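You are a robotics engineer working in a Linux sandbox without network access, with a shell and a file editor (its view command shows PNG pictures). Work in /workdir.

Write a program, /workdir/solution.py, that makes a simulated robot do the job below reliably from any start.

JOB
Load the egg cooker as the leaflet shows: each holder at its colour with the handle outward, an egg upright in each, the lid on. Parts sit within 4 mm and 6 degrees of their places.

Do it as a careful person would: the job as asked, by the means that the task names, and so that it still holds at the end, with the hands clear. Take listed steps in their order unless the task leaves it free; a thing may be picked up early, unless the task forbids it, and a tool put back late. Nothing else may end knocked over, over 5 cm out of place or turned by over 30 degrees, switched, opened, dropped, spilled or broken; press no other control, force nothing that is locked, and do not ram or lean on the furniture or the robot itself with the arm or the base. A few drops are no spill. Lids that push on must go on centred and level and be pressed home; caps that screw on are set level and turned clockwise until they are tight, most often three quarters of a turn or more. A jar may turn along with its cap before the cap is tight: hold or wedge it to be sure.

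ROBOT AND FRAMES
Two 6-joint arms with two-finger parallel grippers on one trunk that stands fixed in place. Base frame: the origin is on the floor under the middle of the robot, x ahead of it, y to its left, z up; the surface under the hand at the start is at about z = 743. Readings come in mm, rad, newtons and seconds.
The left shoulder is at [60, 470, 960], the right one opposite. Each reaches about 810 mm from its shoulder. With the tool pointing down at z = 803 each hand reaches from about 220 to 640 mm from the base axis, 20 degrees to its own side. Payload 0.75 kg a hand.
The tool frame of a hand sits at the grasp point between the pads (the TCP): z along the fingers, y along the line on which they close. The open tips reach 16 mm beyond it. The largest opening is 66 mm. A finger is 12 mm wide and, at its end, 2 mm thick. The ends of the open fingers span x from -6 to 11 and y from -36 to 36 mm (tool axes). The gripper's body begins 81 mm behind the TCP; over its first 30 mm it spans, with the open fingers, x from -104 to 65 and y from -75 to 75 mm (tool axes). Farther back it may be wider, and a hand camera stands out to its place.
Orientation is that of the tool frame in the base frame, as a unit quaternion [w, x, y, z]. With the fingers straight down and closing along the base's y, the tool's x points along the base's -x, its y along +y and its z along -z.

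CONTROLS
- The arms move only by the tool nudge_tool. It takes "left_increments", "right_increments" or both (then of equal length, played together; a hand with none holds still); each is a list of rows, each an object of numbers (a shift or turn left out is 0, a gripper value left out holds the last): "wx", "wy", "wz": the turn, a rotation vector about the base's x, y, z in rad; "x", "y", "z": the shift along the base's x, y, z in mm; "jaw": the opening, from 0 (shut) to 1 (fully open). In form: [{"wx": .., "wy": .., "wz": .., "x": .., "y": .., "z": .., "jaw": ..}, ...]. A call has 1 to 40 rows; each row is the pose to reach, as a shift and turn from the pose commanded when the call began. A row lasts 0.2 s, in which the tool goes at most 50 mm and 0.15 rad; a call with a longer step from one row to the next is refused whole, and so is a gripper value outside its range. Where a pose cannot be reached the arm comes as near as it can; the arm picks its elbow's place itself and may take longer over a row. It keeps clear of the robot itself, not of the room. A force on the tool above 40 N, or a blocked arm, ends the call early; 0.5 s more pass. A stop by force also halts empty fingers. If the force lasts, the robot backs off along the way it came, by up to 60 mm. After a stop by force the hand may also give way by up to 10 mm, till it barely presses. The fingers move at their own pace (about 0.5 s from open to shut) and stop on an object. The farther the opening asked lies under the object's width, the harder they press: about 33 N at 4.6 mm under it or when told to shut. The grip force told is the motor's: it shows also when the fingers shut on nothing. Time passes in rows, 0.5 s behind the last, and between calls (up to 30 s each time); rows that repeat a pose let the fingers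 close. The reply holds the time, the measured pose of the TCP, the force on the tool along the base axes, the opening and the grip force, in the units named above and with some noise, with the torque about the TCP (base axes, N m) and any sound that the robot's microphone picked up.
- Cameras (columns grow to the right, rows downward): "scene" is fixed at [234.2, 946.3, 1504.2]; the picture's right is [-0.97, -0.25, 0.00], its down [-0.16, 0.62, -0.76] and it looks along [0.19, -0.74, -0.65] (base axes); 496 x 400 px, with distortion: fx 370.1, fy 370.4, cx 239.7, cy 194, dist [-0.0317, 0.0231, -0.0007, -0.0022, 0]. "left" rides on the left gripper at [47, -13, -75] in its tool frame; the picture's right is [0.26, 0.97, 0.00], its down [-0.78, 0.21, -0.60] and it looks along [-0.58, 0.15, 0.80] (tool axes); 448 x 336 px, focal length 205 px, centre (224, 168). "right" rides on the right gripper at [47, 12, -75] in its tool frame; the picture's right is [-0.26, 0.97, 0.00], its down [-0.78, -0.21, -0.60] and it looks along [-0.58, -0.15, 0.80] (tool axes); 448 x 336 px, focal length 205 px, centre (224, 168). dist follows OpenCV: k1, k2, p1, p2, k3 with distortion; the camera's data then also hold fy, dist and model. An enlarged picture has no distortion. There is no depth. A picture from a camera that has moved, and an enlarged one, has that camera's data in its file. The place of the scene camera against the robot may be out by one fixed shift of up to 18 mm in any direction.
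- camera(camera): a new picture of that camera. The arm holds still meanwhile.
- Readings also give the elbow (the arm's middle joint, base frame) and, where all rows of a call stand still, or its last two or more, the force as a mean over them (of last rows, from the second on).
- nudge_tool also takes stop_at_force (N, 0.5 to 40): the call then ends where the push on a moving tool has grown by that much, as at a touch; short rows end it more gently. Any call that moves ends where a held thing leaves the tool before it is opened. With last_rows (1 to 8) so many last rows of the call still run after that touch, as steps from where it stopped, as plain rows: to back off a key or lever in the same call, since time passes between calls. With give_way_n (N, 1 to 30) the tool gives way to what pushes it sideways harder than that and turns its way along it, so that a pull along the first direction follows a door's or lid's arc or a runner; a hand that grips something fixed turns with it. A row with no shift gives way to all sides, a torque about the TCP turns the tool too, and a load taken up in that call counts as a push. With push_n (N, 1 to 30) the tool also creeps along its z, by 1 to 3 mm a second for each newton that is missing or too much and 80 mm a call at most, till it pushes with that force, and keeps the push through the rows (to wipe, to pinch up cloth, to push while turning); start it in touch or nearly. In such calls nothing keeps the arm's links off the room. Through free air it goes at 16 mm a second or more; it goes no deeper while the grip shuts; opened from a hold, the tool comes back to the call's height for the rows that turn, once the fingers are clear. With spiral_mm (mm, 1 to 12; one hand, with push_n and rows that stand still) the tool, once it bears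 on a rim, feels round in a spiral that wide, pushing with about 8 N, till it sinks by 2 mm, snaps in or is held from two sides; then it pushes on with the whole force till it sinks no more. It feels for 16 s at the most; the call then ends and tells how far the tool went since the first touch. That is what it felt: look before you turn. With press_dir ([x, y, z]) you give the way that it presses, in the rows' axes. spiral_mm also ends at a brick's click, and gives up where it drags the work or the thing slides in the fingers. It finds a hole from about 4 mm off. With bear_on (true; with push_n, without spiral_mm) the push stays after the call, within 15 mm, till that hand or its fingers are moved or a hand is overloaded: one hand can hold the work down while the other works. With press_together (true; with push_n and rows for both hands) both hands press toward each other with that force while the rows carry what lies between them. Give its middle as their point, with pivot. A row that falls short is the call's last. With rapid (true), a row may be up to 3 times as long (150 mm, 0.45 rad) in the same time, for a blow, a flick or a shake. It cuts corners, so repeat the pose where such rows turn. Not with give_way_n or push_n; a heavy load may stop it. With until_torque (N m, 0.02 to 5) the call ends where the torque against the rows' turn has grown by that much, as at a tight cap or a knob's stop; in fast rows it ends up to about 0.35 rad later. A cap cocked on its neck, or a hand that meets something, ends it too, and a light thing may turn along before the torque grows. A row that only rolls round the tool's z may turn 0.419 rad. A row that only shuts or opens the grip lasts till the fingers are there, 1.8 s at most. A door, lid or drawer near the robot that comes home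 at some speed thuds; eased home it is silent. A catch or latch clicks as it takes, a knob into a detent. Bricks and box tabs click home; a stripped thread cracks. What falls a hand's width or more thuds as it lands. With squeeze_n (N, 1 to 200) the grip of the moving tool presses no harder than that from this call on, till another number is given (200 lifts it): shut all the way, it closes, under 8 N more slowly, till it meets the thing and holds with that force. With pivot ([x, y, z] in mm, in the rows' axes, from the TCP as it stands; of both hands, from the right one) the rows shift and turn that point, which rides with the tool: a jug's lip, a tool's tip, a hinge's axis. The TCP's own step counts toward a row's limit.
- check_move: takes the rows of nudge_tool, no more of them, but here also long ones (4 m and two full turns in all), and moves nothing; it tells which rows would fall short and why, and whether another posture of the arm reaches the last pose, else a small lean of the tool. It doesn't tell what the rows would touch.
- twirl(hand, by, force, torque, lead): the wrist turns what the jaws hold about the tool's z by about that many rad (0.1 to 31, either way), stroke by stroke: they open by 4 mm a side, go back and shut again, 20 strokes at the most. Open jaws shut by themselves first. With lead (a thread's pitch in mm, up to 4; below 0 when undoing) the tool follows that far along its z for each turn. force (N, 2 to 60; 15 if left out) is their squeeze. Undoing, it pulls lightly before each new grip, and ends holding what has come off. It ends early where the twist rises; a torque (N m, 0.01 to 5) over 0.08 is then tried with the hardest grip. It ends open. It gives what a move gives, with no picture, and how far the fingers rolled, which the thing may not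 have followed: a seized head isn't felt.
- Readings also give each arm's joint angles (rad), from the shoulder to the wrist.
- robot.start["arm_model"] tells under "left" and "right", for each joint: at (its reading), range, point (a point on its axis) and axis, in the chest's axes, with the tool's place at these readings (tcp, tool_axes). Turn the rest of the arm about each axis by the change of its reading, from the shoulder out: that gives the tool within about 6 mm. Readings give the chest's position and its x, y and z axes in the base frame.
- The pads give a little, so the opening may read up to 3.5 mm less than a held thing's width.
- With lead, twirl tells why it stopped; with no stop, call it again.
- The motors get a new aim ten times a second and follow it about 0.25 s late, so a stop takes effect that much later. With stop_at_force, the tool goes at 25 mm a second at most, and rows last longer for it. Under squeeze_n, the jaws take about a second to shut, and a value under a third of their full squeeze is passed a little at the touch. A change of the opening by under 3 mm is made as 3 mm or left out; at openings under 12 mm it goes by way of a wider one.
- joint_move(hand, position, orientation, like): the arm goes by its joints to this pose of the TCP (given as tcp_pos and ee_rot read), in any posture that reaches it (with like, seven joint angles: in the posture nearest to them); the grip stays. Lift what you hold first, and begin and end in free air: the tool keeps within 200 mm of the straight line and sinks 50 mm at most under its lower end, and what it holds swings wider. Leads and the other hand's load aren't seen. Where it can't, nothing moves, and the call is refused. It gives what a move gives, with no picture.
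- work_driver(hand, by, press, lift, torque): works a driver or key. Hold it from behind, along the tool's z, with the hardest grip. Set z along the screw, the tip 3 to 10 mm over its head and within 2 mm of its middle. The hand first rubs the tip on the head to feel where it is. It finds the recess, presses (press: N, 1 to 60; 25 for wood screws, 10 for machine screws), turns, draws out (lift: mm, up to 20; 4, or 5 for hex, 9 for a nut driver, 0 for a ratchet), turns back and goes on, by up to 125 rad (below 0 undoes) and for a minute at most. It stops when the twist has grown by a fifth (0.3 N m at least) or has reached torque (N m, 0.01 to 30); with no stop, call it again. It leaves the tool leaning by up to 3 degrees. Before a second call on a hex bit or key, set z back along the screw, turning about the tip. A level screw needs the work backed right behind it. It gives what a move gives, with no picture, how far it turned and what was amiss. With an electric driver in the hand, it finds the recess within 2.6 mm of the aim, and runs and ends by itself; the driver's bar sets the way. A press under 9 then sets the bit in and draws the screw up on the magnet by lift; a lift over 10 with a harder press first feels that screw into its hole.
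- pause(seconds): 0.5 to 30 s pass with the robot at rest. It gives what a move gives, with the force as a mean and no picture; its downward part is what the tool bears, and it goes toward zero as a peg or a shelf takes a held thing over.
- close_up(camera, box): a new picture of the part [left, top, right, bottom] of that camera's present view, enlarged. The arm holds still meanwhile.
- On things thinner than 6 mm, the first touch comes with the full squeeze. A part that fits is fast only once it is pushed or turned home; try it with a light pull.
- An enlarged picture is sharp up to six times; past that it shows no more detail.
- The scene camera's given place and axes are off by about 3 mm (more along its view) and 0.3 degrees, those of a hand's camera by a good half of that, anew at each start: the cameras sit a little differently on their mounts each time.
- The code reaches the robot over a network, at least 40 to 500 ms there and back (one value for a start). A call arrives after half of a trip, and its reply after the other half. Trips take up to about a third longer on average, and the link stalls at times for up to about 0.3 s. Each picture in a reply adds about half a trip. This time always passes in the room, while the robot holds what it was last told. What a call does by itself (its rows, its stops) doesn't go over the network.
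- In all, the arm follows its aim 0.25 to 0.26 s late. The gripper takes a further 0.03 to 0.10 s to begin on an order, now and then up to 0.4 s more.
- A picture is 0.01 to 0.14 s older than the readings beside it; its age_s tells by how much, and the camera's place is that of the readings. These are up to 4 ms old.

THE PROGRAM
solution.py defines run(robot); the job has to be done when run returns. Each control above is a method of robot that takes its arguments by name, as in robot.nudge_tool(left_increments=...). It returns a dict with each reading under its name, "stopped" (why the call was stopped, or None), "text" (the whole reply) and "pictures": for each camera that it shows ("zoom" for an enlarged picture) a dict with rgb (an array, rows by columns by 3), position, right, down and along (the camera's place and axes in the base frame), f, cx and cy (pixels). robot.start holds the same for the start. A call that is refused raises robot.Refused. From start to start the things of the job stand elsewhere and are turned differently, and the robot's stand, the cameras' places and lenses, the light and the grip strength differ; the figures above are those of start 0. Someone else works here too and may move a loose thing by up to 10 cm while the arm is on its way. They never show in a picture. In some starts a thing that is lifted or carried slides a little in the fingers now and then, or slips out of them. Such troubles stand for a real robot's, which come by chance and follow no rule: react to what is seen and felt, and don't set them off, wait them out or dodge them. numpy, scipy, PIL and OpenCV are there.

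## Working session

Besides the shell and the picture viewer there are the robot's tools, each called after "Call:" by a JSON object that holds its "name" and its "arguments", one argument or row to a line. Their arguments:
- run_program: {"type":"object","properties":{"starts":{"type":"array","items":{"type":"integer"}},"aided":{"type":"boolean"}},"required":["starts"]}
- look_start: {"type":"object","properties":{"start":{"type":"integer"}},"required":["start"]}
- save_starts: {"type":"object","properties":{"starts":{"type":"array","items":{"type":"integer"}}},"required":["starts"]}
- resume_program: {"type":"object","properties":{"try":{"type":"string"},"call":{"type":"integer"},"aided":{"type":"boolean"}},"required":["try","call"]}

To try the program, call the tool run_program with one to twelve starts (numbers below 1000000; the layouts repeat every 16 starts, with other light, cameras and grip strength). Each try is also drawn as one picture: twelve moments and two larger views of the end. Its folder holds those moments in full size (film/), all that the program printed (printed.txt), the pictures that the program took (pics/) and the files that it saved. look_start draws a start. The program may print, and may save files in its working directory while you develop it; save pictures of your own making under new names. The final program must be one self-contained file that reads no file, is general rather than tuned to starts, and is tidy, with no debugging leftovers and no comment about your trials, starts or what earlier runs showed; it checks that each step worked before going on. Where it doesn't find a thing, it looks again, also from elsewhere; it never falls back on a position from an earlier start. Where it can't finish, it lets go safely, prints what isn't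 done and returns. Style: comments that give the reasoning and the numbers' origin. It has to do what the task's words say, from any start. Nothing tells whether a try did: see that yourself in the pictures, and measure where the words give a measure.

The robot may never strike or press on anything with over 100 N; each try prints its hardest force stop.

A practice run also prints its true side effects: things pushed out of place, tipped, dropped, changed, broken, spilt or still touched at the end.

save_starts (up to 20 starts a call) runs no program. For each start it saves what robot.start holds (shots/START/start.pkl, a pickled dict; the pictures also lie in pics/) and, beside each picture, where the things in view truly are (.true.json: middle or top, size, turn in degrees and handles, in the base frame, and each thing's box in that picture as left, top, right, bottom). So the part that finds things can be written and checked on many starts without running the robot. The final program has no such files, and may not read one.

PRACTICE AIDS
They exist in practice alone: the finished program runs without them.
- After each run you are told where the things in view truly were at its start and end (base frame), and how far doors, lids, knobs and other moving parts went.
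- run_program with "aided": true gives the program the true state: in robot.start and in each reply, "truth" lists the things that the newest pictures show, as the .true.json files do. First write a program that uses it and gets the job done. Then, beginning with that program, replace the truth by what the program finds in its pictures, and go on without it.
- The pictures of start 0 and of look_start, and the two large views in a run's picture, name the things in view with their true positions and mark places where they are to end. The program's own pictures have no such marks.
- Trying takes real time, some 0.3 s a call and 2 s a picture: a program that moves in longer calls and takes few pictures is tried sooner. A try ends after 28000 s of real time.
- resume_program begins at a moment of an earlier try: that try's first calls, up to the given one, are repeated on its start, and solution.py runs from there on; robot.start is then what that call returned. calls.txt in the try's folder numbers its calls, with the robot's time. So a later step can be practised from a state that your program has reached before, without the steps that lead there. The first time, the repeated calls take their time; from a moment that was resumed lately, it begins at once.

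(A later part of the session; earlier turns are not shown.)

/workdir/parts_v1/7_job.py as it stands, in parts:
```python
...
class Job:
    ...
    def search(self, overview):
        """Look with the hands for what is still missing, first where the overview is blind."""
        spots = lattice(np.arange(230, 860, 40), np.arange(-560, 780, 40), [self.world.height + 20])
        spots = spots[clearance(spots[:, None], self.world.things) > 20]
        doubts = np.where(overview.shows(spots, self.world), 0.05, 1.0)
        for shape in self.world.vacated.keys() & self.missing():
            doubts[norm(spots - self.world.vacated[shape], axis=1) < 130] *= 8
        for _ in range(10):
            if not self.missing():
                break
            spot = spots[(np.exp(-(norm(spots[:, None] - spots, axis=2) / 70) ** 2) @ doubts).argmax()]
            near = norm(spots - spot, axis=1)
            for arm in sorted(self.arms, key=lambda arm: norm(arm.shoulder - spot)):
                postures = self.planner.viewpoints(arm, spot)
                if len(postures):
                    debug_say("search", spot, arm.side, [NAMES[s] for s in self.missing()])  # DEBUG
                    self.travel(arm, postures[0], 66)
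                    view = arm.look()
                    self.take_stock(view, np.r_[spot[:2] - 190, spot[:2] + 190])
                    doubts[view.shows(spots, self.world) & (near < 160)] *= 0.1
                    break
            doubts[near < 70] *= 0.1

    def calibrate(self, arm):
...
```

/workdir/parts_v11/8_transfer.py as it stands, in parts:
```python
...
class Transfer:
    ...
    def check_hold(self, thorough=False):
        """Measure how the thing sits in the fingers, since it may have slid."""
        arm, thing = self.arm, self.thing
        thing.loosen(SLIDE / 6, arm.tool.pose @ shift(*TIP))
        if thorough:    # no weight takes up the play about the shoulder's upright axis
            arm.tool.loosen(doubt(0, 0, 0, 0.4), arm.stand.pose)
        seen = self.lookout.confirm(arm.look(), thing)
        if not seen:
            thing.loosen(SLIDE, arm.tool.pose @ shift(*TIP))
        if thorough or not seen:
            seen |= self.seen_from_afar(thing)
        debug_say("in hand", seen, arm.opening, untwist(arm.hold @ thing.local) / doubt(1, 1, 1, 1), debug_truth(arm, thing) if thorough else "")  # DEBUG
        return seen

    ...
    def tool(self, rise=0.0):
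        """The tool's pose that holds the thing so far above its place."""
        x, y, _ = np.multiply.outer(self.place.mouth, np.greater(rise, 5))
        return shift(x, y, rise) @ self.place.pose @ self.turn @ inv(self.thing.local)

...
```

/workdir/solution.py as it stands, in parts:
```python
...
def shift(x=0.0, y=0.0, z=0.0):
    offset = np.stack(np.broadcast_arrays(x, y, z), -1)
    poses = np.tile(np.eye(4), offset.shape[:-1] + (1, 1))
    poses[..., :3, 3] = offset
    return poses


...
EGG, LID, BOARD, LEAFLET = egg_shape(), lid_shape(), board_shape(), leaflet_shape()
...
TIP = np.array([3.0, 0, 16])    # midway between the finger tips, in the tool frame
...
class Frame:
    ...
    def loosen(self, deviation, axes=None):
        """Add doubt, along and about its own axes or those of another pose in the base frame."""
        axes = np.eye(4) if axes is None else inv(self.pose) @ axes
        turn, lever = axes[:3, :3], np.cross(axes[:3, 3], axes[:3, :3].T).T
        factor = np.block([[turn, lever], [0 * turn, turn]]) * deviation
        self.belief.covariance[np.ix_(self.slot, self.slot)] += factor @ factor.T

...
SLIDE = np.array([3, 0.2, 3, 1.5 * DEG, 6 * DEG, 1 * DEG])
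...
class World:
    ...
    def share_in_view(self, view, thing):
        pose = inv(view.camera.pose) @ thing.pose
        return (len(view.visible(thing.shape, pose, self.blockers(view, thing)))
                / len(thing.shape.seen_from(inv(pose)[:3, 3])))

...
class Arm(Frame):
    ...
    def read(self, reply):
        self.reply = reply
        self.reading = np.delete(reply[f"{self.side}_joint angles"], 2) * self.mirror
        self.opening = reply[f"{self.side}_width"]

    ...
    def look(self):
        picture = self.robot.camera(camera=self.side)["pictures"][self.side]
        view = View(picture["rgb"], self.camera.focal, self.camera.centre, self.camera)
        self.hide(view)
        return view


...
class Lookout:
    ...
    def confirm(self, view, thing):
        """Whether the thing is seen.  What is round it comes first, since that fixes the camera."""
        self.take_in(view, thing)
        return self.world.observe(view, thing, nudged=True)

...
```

```bash
cd /workdir && for s in 50002 300031; do echo == $s; grep -E "review the egg|END|left |before release|bring the egg" runs/057_start$s/printed.txt | tail -32 | cut -c1-220; done; cat parts/debug.py | sed -n 1,114p
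```

```text
== 50002
END offset [ 2.8 -2.  -0.1] guard:0.2/0 grid:0.2/0 holder:1.8/0,2.6/0,1.3/0,2.2/0,1.0/0,1.7/0 egg:0.9/3,1.8/1,1.3/4,2.0/8,0.0/5,0.7/1 lid:1.2/0
== 300031
Trouble: the left arm did not finish its move: stopped in row 6 (left hand): the force on the tool passed its limit at 40 N (the readings are from after the stop); the commanded pose is now the measured one
END offset [-3.5  1.3 -0. ] guard:1.8/0 grid:0.5/0 holder:1.3/0,1.0/0,1.0/0,1.0/0,1.4/0,2.1/0 egg:1.3/4,0.1/3,1.1/0,0.2/4,0.0/6,1.2/1 lid:0.5/0
import pickle, time, os
np.set_printoptions(precision=1, suppress=True, linewidth=170)
DBG = dict(n=0, draw=True, cand=False, send=False, fit=True, dir='.')
def overlay(view, items, scale=2):
    im = np.clip(255 * (np.clip(view.image, 0, 255) / 255) ** 0.7, 0, 255).astype(np.uint8)[:, :, ::-1].copy()
    im[view.free == 0] = im[view.free == 0] // 2 + np.uint8([50, 0, 0])
    im = cv2.resize(im, None, fx=scale, fy=scale, interpolation=cv2.INTER_CUBIC)
    for shape, pose, blockers in items:
        edges = view.visible(shape, pose, blockers)
        if len(edges) < 2: continue
        t, n, f = view.nearest_edges(pose, edges, 3)
        px = view.pixels(moved(pose, edges[:, :3]))
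        ok = f & (np.abs(((t - px) * n).sum(1)) < 1.2)
        for p, k in zip(px, ok):
            cv2.circle(im, tuple(int(a) for a in np.round(((p + .5) * scale - .5) * 16)), 18 if scale > 1 else 12, (0, 255, 0) if k else (0, 0, 255), -1, cv2.LINE_AA, 4)
    return im
def debug_fit(view, thing, pose, blockers, quality, hits, step, surprise):
    import sys
    f = sys._getframe(3)
    main = f.f_code.co_name != 'take_in'
    if not main and not DBG.get('all'): return
    DBG['n'] += 1
    if DBG['fit']:
        log(f"   fit#{DBG['n']} {view.camera.name} {thing}: q={quality:.2f} hits={hits} step={step[:3]} {step[3:] / DEG} s={surprise:.0f}")
    if thing.shape is EGG and DBG.get('eggs') and view.image.shape[1] < 600:
        pickle.dump(dict(image=cv2.imencode('.png', np.uint8(view.image.round()))[1], free=cv2.imencode('.png', view.free)[1], focal=view.focal, centre=view.centre, cam=view.camera.pose, name=view.camera.name, pose=pose,
                         prior=thing.pose, held=type(thing.parent.parent).__name__ == 'Arm', blockers=[(NAMES[s], p) for s, p in blockers]), open(f"egg{DBG['n']:03d}.pkl", 'wb'))
    if DBG['draw']:
        im = overlay(view, [(thing.shape, pose, blockers)], 2 if view.image.shape[1] < 600 else 1)
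        if view.image.shape[1] >= 600:
            c = view.pixels(moved(pose, thing.shape.corners)); lo = np.maximum(c.min(0) - 40, 0).astype(int); hi = (c.max(0) + 40).astype(int)
            im = im[lo[1]:max(hi[1], lo[1] + 5), lo[0]:max(hi[0], lo[0] + 5)]
        if im.size: cv2.imwrite(f"{DBG['dir']}/fit{DBG['n']:03d}.jpg", im, [cv2.IMWRITE_JPEG_QUALITY, 85])
def debug_plan(self, thing, taking, leaving, costs, places, target, arm, grasp):
    P = grasp['pose']
    debug_say("plan", thing, "take", taking.min(1), "leave", leaving[0].min(1), "->", self.arms[arm].side, round(costs.min(), 1), places[target].pose[:2, 3] if target else "goal",
              "lean/roll", np.arcsin(P[2, :2]) / DEG, "w", grasp['width'], "tips", moved(P, TIP)[0], len(places))
def debug_cand(view, shape, pose, quality, hits, needed):
    if DBG['cand']:
        w = view.camera.pose @ pose
        print(f"      cand {NAMES[shape]} {w[:3, 3]} yaw {yaw_of(w) / DEG:.0f} tilt {tilt_of(w) / DEG:.0f} q={quality:.2f} hits={hits}/{needed:.0f}")
def debug_settle(arm, tool, miss):
    if DBG.get('settle'): print(f"      settle {miss.max():.1f} dq={1000 * (arm.inverse(tool) - arm.joints)}")
def debug_truth(arm, thing):
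    if 'truth' not in arm.robot.start: return ''
    c = moved(thing.pose, thing.shape.corners).mean(0)
    t = arm.robot.camera(camera=arm.side).get('truth') or []
    t = [x for x in t if NAMES[thing.shape].split()[-1] == x['name'].split()[-1] and norm(np.array(x['centre']) - c) < 35]
    return f"est {c} tilt {tilt_of(thing.pose) / DEG:.1f} truth " + str([(x['centre'], x['tilt'], x['yaw']) for x in t])
def debug_end(job):
    robot = job.lookout.scene.robot
    if 'truth' not in robot.start: return
    truth = robot.camera(camera='scene')['truth']
    rows = []
    for shape, colour in dict.fromkeys(itertools.chain(*STAGES)):
        if not job.loaded(shape, colour): continue
        cell = job.cells.get(colour)
        local = {GUARD: (0, 0, 47), GRID: (0, 0, 68), LID: (0, 0, 120)}.get(shape) or (cell[0], cell[1] * (44 if shape is HOLDER else 39), 99 if shape is HOLDER else 76)
        want = moved(job.cooker.pose, np.array([local], float))[0]
        c = [x for x in truth if x['name'].split()[-1] == NAMES[shape].split()[-1] and norm(np.array(x['centre']) - want) < 30]
        if c: rows.append((shape, np.array(c[0]['centre']) - want, c[0]['tilt']))
    if not rows: return
    off = np.median([r[1] for r in rows], 0)
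    print('END offset', off, *[f"{NAMES[s].split()[-1]}:" + ','.join(f"{norm(e - off):.1f}/{t}" for k, e, t in rows if k is s) for s in (GUARD, GRID, HOLDER, EGG, LID)])
def debug_save(job):
    keep = [(o, o.robot) for o in [job.lookout.scene] + job.arms + [a.camera for a in job.arms]]
    reps = [a.reply for a in job.arms]
    names = {id(v): k for k, v in globals().items() if isinstance(v, Shape) or (isinstance(v, type) and v.__module__ == Job.__module__)}
    def enc(o, memo):
        if isinstance(o, Shape): return ('shape', names[id(o)])
        if id(type(o)) in names:
            if id(o) not in memo:
                memo[id(o)] = None
                memo[id(o)] = (names[id(type(o))], {k: enc(v, memo) for k, v in o.__dict__.items() if k not in ('robot', 'reply')})
            return ('ref', id(o))
        if isinstance(o, (list, tuple)): return (type(o).__name__, [enc(x, memo) for x in o])
        if isinstance(o, Counter): return ('val', o)
        if isinstance(o, dict): return ('dict', [(enc(k, memo), enc(v, memo)) for k, v in o.items()])
        return ('val', o)
    memo = {}
    DBG['saved'] = DBG.get('saved', -1) + 1
    pickle.dump((enc(job, memo), memo), open(f"job{DBG['saved']:02d}.pkl", 'wb'))
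    log('saved', DBG['saved'], 't =', max(r['time'] for r in reps))
def debug_skip(job, stage):
    later = STAGES[STAGES.index(stage) + 1:]
    return any(job.loaded(*s) for l in later for s in l if s not in stage)
def debug_load(path, robot=None):
    root, memo = pickle.load(open(path, 'rb')) if isinstance(path, str) else pickle.loads(path)
    objs = {k: object.__new__(globals()[v[0]]) for k, v in memo.items()}
    def dec(e):
        k, v = e
        return (globals()[v] if k == 'shape' else objs[v] if k == 'ref' else [dec(x) for x in v] if k == 'list' else tuple(dec(x) for x in v) if k == 'tuple'
                else {dec(a): dec(b) for a, b in v} if k == 'dict' else v)
    for k, (n, d) in memo.items():
        objs[k].__dict__.update({a: dec(b) for a, b in d.items()}); objs[k].robot = robot
    job = dec(root)
    if robot:
        for a in job.arms: a.read(robot.start)
    return job
def log(*a):
    if DBG.get('screen'): print(*a)
    else:
        with open('log.txt', 'a') as f: print(*a, file=f)
def debug_say(*a):
    log(f"[{DBG.get('t', 0):.0f}]", *a)
def debug_send(arm, commands, opening, options):
    r = arm.reply; DBG['t'] = r['time']
    if r['time'] > DBG.get('cap', 1e9):
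        DBG['cap'] = 1e9; raise RuntimeError('time cap of the practice run')
    odd = [l for l in r['text'].split('\n') if 'reach' in l or 'stopped' in l or 'sound' in l or 'heard' in l]
    if DBG['send'] or odd:
        log(f"      send {arm.side} t={r['time']} rows={len(commands)} tcp={arm.tool.pose[:3, 3]} F={r[arm.side + '_wrist_force']} w={arm.opening} g={r[arm.side + '_finger_force']}", odd or '')
```

```bash
cd /workdir && for s in 50002; do echo == $s; grep -E "review the egg|left .*est|before release est|bring the egg" runs/057_start$s/log.txt | tail -42 | cut -c1-200; done
```

```text
== 50002
[2056] left True [ 0.2 -0.9  0.1  0.   0.  -0.4] est [555.8  96.2 846.7] tilt 0.1 truth [([558.0, 94.0, 847.0], 0, 88.0)]
[2129] left True [ 1.1  1.4 -0.1  0.1 -0.   0.2] est [321.1   6.4 805. ] tilt 0.1 truth [([324.0, 7.0, 805.0], 0, 0.0)]
[2194] left True [ 0.5 -1.2  0.   0.  -0.   0.5] est [558.5 166.6 846.7] tilt 0.1 truth [([561.0, 164.0, 847.0], 0, 88.0)]
[2219] bring the egg for the black mark 6.0 False
[2282] before release est [305.1   0.1 777.6] tilt 0.1 truth [([308.0, -1.0, 777.0], 0, -91.0)]
[2290] left True [-0.2  0.8  0.  -0.4 -0.2 -0. ] est [304.8   0.8 777. ] tilt 0.4 truth [([308.0, 0.0, 777.0], 0, -91.0)]
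[2370] before release est [634.7  23.7 829.1] tilt 0.2 truth [([638.0, 22.0, 830.0], 3, -69.0)]
[2378] left True [-0.2  0.1 -5.4 -0.8 -1.6 -0. ] est [636.5  23.6 824.8] tilt 1.7 truth [([638.0, 23.0, 824.0], 3, -69.0)]
[2378] bring the egg for the white mark 0.0 False
[2449] before release est [304.7   0.3 778.4] tilt 0.1 truth [([308.0, -2.0, 777.0], 2, -85.0)]
[2457] left True [ 0.2  0.8  0.1  0.5 -0.5  0. ] est [305.2   0.8 777. ] tilt 0.7 truth [([308.0, -1.0, 777.0], 2, -85.0)]
[2559] before release est [639.6  92.9 827.5] tilt 0.4 truth [([642.0, 92.0, 826.0], 1, -66.0)]
[2566] left True [-0.   0.   0.1  0.6  2.3 -0. ] est [636.8  94.1 824.7] tilt 2.4 truth [([639.0, 93.0, 824.0], 1, -66.0)]
[2566] bring the egg for the blue mark 0.0 False
[2638] before release est [304.9   0.3 778.2] tilt 0.1 truth [([307.0, -1.0, 777.0], 1, -90.0)]
[2646] left True [-0.4  1.   0.1 -0.3 -0.3 -0. ] est [304.6   1.  777.2] tilt 0.4 truth [([307.0, -1.0, 777.0], 1, -90.0)]
[2722] before release est [640.  163.2 825.2] tilt 0.2 truth [([641.0, 161.0, 824.0], 5, 7.0)]
[2729] left True [-0.1  0.2 -0.1 -1.1  0.4  0. ] est [639.9 162.6 824.6] tilt 1.1 truth [([641.0, 161.0, 824.0], 4, 7.0)]
[2729] bring the egg for the green mark 3.0 False
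[2805] before release est [304.9   0.5 778.7] tilt 0.1 truth [([308.0, -1.0, 777.0], 1, -86.0)]
[2813] left True [-0.1  0.9  0.1 -0.1 -0.1 -0. ] est [304.9   0.9 777.3] tilt 0.1 truth [([308.0, 0.0, 777.0], 1, -86.0)]
[2891] before release est [559.3  26.1 829.9] tilt 0.4 truth [([562.0, 25.0, 829.0], 2, -34.0)]
[2899] left False [-0. -0. -3.  0. -0. -0.] est [558.7  26.4 824.7] tilt 0.1 truth [([560.0, 26.0, 824.0], 9, -28.0)]
[2904] bring the egg for the yellow mark 0.0 False
[2978] before release est [290.2  59.6 778.8] tilt 0.1 truth [([293.0, 60.0, 778.0], 3, -8.0)]
[2986] left True [-0.6 -0.2  0.  -0.1  0.2 -0. ] est [289.4  59.8 777.3] tilt 0.2 truth [([292.0, 59.0, 777.0], 3, -7.0)]
[3048] before release est [559.9  95.2 824.9] tilt 0.1 truth [([563.0, 94.0, 824.0], 6, 50.0)]
[3056] left True [ 0.5 -0.3  0.9  0.7 -0.2  0. ] est [560.6  95.9 825.5] tilt 0.7 truth [([563.0, 94.0, 824.0], 6, 50.0)]
[3056] bring the egg for the red mark 0.0 False
[3129] before release est [290.6  60.  778.4] tilt 0.1 truth [([293.0, 58.0, 777.0], 2, -2.0)]
[3137] left True [ 0.3  1.3  0.1 -1.2 -0.3  0. ] est [290.3  61.3 777.5] tilt 1.2 truth [([292.0, 59.0, 777.0], 2, -2.0)]
[3209] before release est [562.3 165.9 825.1] tilt 0.2 truth [([566.0, 165.0, 824.0], 1, 91.0)]
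[3216] left True [ 0.2 -0.6  0.5  1.4 -0.9  0. ] est [564.2 165.8 825. ] tilt 1.6 truth [([565.0, 164.0, 824.0], 1, 91.0)]
[3244] review the egg for the black mark 0.4 [-0.1  0.1  1.6 -1.6 -1.5 -0. ]
[3244] review the egg for the white mark 0.41 [-0.2 -0.   1.6  1.1  1.1 -0. ]
[3244] review the egg for the blue mark 0.42 [-0.1 -0.3  1.1  2.3  1.  -0. ]
[3244] review the egg for the green mark 0.59 [ 0.6  0.6  0.7  1.1  3.4 -0. ]
[3244] review the egg for the yellow mark 0.37 [ 0.   0.5  1.4  0.3  2.2 -0. ]
[3244] review the egg for the red mark 0.44 [ 0.   0.4  1.3  1.7 -2.   0. ]
[3317] left True [-1.9 -1.   0.4  0.6 -0.8 -0.1] est [592.1 494.9 765.1] tilt 1.0 truth [([596.0, 493.0, 764.0], 0, -30.0)]
[3370] left True [-1.2 -1.   1.7  0.6  0.5  0.1] est [597.3  95.9 870.8] tilt 0.8 truth [([600.0, 94.0, 868.0], 0, -92.0)]
[3445] left True [ 0.4  0.4  0.9  1.  -0.  -0.8] est [598.6  94.3 870. ] tilt 1.0 truth [([602.0, 92.0, 868.0], 0, -93.0)]
```

```bash
cd /workdir && awk '/^\[2986\]/,/^\[3056\] left/' runs/057_start50002/log.txt | cut -c1-200; echo; awk '/^\[2646\]/,/^\[2729\] left/' runs/057_start50002/log.txt | cut -c1-200
```

```text
[2986] left True [-0.6 -0.2  0.  -0.1  0.2 -0. ] est [289.4  59.8 777.3] tilt 0.2 truth [([292.0, 59.0, 777.0], 3, -7.0)]
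saved 27 t = 2986.4
[2986] plan egg take [0.  0.1] leave [4.5 inf] -> left 7.1 goal lean/roll [-18.   0.] w 42.55 tips [-0.9  0.  30.4] 1
   fit#437 left egg: q=0.98 hits=63 step=[2.2 0.5 2.5] [ 0.5 -0.4 -0. ] s=4
   fit#438 left egg: q=1.00 hits=64 step=[0.3 0.9 1.5] [ 0.4  0.3 -0. ] s=2
   fit#439 left egg: q=0.95 hits=61 step=[0.5 0.6 0.2] [ 0.3 -0.   0.2] s=2
[3021] bend 163 at grasp [ 0.4 -0.3  0.1 -0.1  0.2 -0.1]
[3024] closed 41.4 [ 2.7 -0.1  0.1 -0.1  0.9 -0.2] est [289.9  60.8 777.4] tilt 1.3 truth [([292.0, 59.0, 777.0], 3, -7.0)]
   fit#440 left egg: q=0.89 hits=40 step=[-0.1 -0.2  0.4] [-0.3  0.6  0.2] s=0
[3029] in hand True 41.4 [-2.5 -2.4  1.2 -0.9  1.3 -0.1] 
[3029] put costs 1.5613510476011367
   fit#441 left egg: q=0.86 hits=38 step=[0.1 0.4 0.2] [ 0.1 -0.  -0.1] s=1
   fit#442 scene egg: q=0.98 hits=41 step=[ 0.7 -0.  -0.8] [ 0.3 -0.2 -0. ] s=2
[3033] in hand True 41.4 [-2.2 -1.9  1.1 -0.4  1.  -0.2] est [549.3 113.  952.6] tilt 0.8 truth [([551.0, 111.0, 952.0], 2, 50.0)]
[3033] put costs 1.5748114379590057
   fit#443 left egg: q=0.83 hits=10 step=[-0.2 -0.1  0.6] [-0.1 -0.  -0.1] s=1
   fit#444 left egg: q=0.92 hits=11 step=[-1.6 -1.6  1.1] [-2.3  2.3 -0. ] s=0
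   fit#445 scene egg: q=0.86 hits=24 step=[1.3 1.5 0.4] [ 2.6 -2.5  0. ] s=0
[3039] in hand True 41.4 [-0.8 -0.4  1.5  2.2 -1.5 -0.2] est [559.2  95.3 840.4] tilt 3.9 truth [([561.0, 94.0, 840.0], 3, 50.0)]
[3042] hover [ 0.1  0.6 10.6  0.1 -0.2 -0. ]
[3046] hover [ 0.6 -0.8  3.   0.  -0.  -0. ]
[3047] down 0 [-0.3 -1.7  3.3 -0.2  0.2  0. ] [2.2, -1.4, 1.3]
[3048] press 2.5 [-0.6  0.1  0.4  0.  -0.   0. ] [-0.2, 0.4, 5.0]
[3048] before release est [559.9  95.2 824.9] tilt 0.1 truth [([563.0, 94.0, 824.0], 6, 50.0)]
   fit#446 left egg: q=0.95 hits=20 step=[0.6 0.4 2. ] [ 0.7 -0.2  0. ] s=3
[3056] left True [ 0.5 -0.3  0.9  0.7 -0.2  0. ] est [560.6  95.9 825.5] tilt 0.7 truth [([563.0, 94.0, 824.0], 6, 50.0)]

[2646] left True [-0.4  1.   0.1 -0.3 -0.3 -0. ] est [304.6   1.  777.2] tilt 0.4 truth [([307.0, -1.0, 777.0], 1, -90.0)]
saved 23 t = 2646.0
[2646] plan egg take [0.1 0.1] leave [10.5  inf] -> left 14.4 goal lean/roll [29.8 -6. ] w 41.5775 tips [ 2.1  0.4 32.4] 6
   fit#385 left egg: q=1.00 hits=64 step=[-0.1  0.6  2.3] [ 0.2  0.1 -0. ] s=1
   fit#386 left egg: q=1.00 hits=64 step=[-0.2  0.8  2.5] [ 0.8  0.1 -0.1] s=4
   fit#387 left egg: q=1.00 hits=64 step=[0.1 1.3 1.6] [ 0.2 -0.   0.1] s=7
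[2684] bend 157 at grasp [-1.   0.4 -0.4  0.  -0.  -0.3]
[2687] closed 40.7 [ 0.  -0.8 -1.4  0.2  0.3 -0.1] est [304.6   1.3 777.4] tilt 0.9 truth [([308.0, -1.0, 777.0], 2, -91.0)]
   fit#388 left egg: q=0.96 hits=43 step=[-0.2  0.   1.5] [0.3 0.2 0.1] s=1
[2692] in hand True 40.7 [-0.1 -0.4 -0.5  0.6  0.3 -0.1] 
[2692] put costs 8.502065519251586
   fit#389 left egg: q=0.91 hits=42 step=[-0.5  0.2  1.2] [ 0.1  0.3 -0.1] s=2
   fit#390 scene egg: q=1.00 hits=39 step=[ 3.9 -1.4 -3.9] [1.1 0.4 0. ] s=3
[2707] in hand True 40.7 [-0.7  0.2 -0.7  1.8  1.  -0.2] est [623.1 169.6 954.9] tilt 1.5 truth [([625.0, 168.0, 954.0], 3, 8.0)]
[2707] put costs 16.079737853268856
   fit#391 left egg: q=0.93 hits=43 step=[-0.  -0.1  0.8] [0.1 0.1 0.1] s=1
   fit#392 scene egg: q=0.57 hits=20 step=[ 3.8 -1.4 -2.7] [ 0.2 -0.2  0. ] s=1
   fit#393 scene egg: q=0.57 hits=20 step=[0.5 0.6 0. ] [ 0.2 -0.  -0. ] s=0
[2712] in hand True 40.7 [-0.6  0.4 -0.4  2.1  0.9 -0. ] est [638.7 163.9 840.2] tilt 0.7 truth [([640.0, 162.0, 840.0], 4, 8.0)]
[2716] hover [ 0.3  0.8 12.3  0.5 -0.1  0. ]
[2719] hover [-0.9 -0.1  3.3  0.1  0.1 -0. ]
[2720] down 0 [ 0.8  1.   2.6  0.5 -0.6  0. ] [1.6, -1.6, 1.5]
[2722] press 2.5 [-0.2  0.   0.5  0.  -0.2  0. ] [-7.4, 6.4, 2.6]
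[2722] before release est [640.  163.2 825.2] tilt 0.2 truth [([641.0, 161.0, 824.0], 5, 7.0)]
   fit#394 left egg: q=0.94 hits=60 step=[-0.3 -0.1 -0.4] [-1.1  0.4  0. ] s=0
[2729] left True [-0.1  0.2 -0.1 -1.1  0.4  0. ] est [639.9 162.6 824.6] tilt 1.1 truth [([641.0, 161.0, 824.0], 4, 7.0)]
```

```bash
cd /workdir && export OMP_NUM_THREADS=1 && cat dev/ed.py && python3 - <<'EOF'
import sys; sys.path.insert(0,'dev')
p='parts/8_transfer.py'
s=open(p).read()
old="""        seen = self.lookout.confirm(arm.look(), thing)
        if not seen:
            thing.loosen(SLIDE, arm.tool.pose @ shift(*TIP))
"""
new="""        view = arm.look()
        seen = self.lookout.confirm(view, thing)
        # An egg that a handle hides has not slid for that, and from afar its tilt shows poorly.
        if not seen and (thing.shape is not EGG or self.world.share_in_view(view, thing) > 0.4):
            thing.loosen(SLIDE, arm.tool.pose @ shift(*TIP))
"""
assert s.count(old)==1
open(p,'w').write(s.replace(old,new))
EOF
cp -r parts parts_v12 && python3 build.py final && wc solution.py && awk 'length>100' solution.py | head; python3 /tmp/names.py | grep -v "unused local"; grep -n -i -E "debug|truth|open\(|pickle" solution.py | head; cp solution.py dev/final_058.py
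```

```text
def rep(path,old,new,count=1):
    path='/workdir/parts/'+path.removesuffix('.py')+'.py' if not path.startswith('/') else path
    s=open(path).read()
    assert s.count(old)>=1,('not found',old[:60])
    assert count==0 or s.count(old)==count,('count',s.count(old),old[:60])
    open(path,'w').write(s.replace(old,new))
def between(path,start,end,new):
    """replace from `start` up to (not including) `end`"""
    path='/workdir/parts/'+path.removesuffix('.py')+'.py' if not path.startswith('/') else path
    s=open(path).read();assert s.count(start)==1,(s.count(start),start)
    i=s.index(start);j=s.index(end,i+1) if end else len(s)
    open(path,'w').write(s[:i]+new+s[j:])
2360 lines
  2360  15277 122682 solution.py
unused top []
unused methods []
unused attrs set()
```

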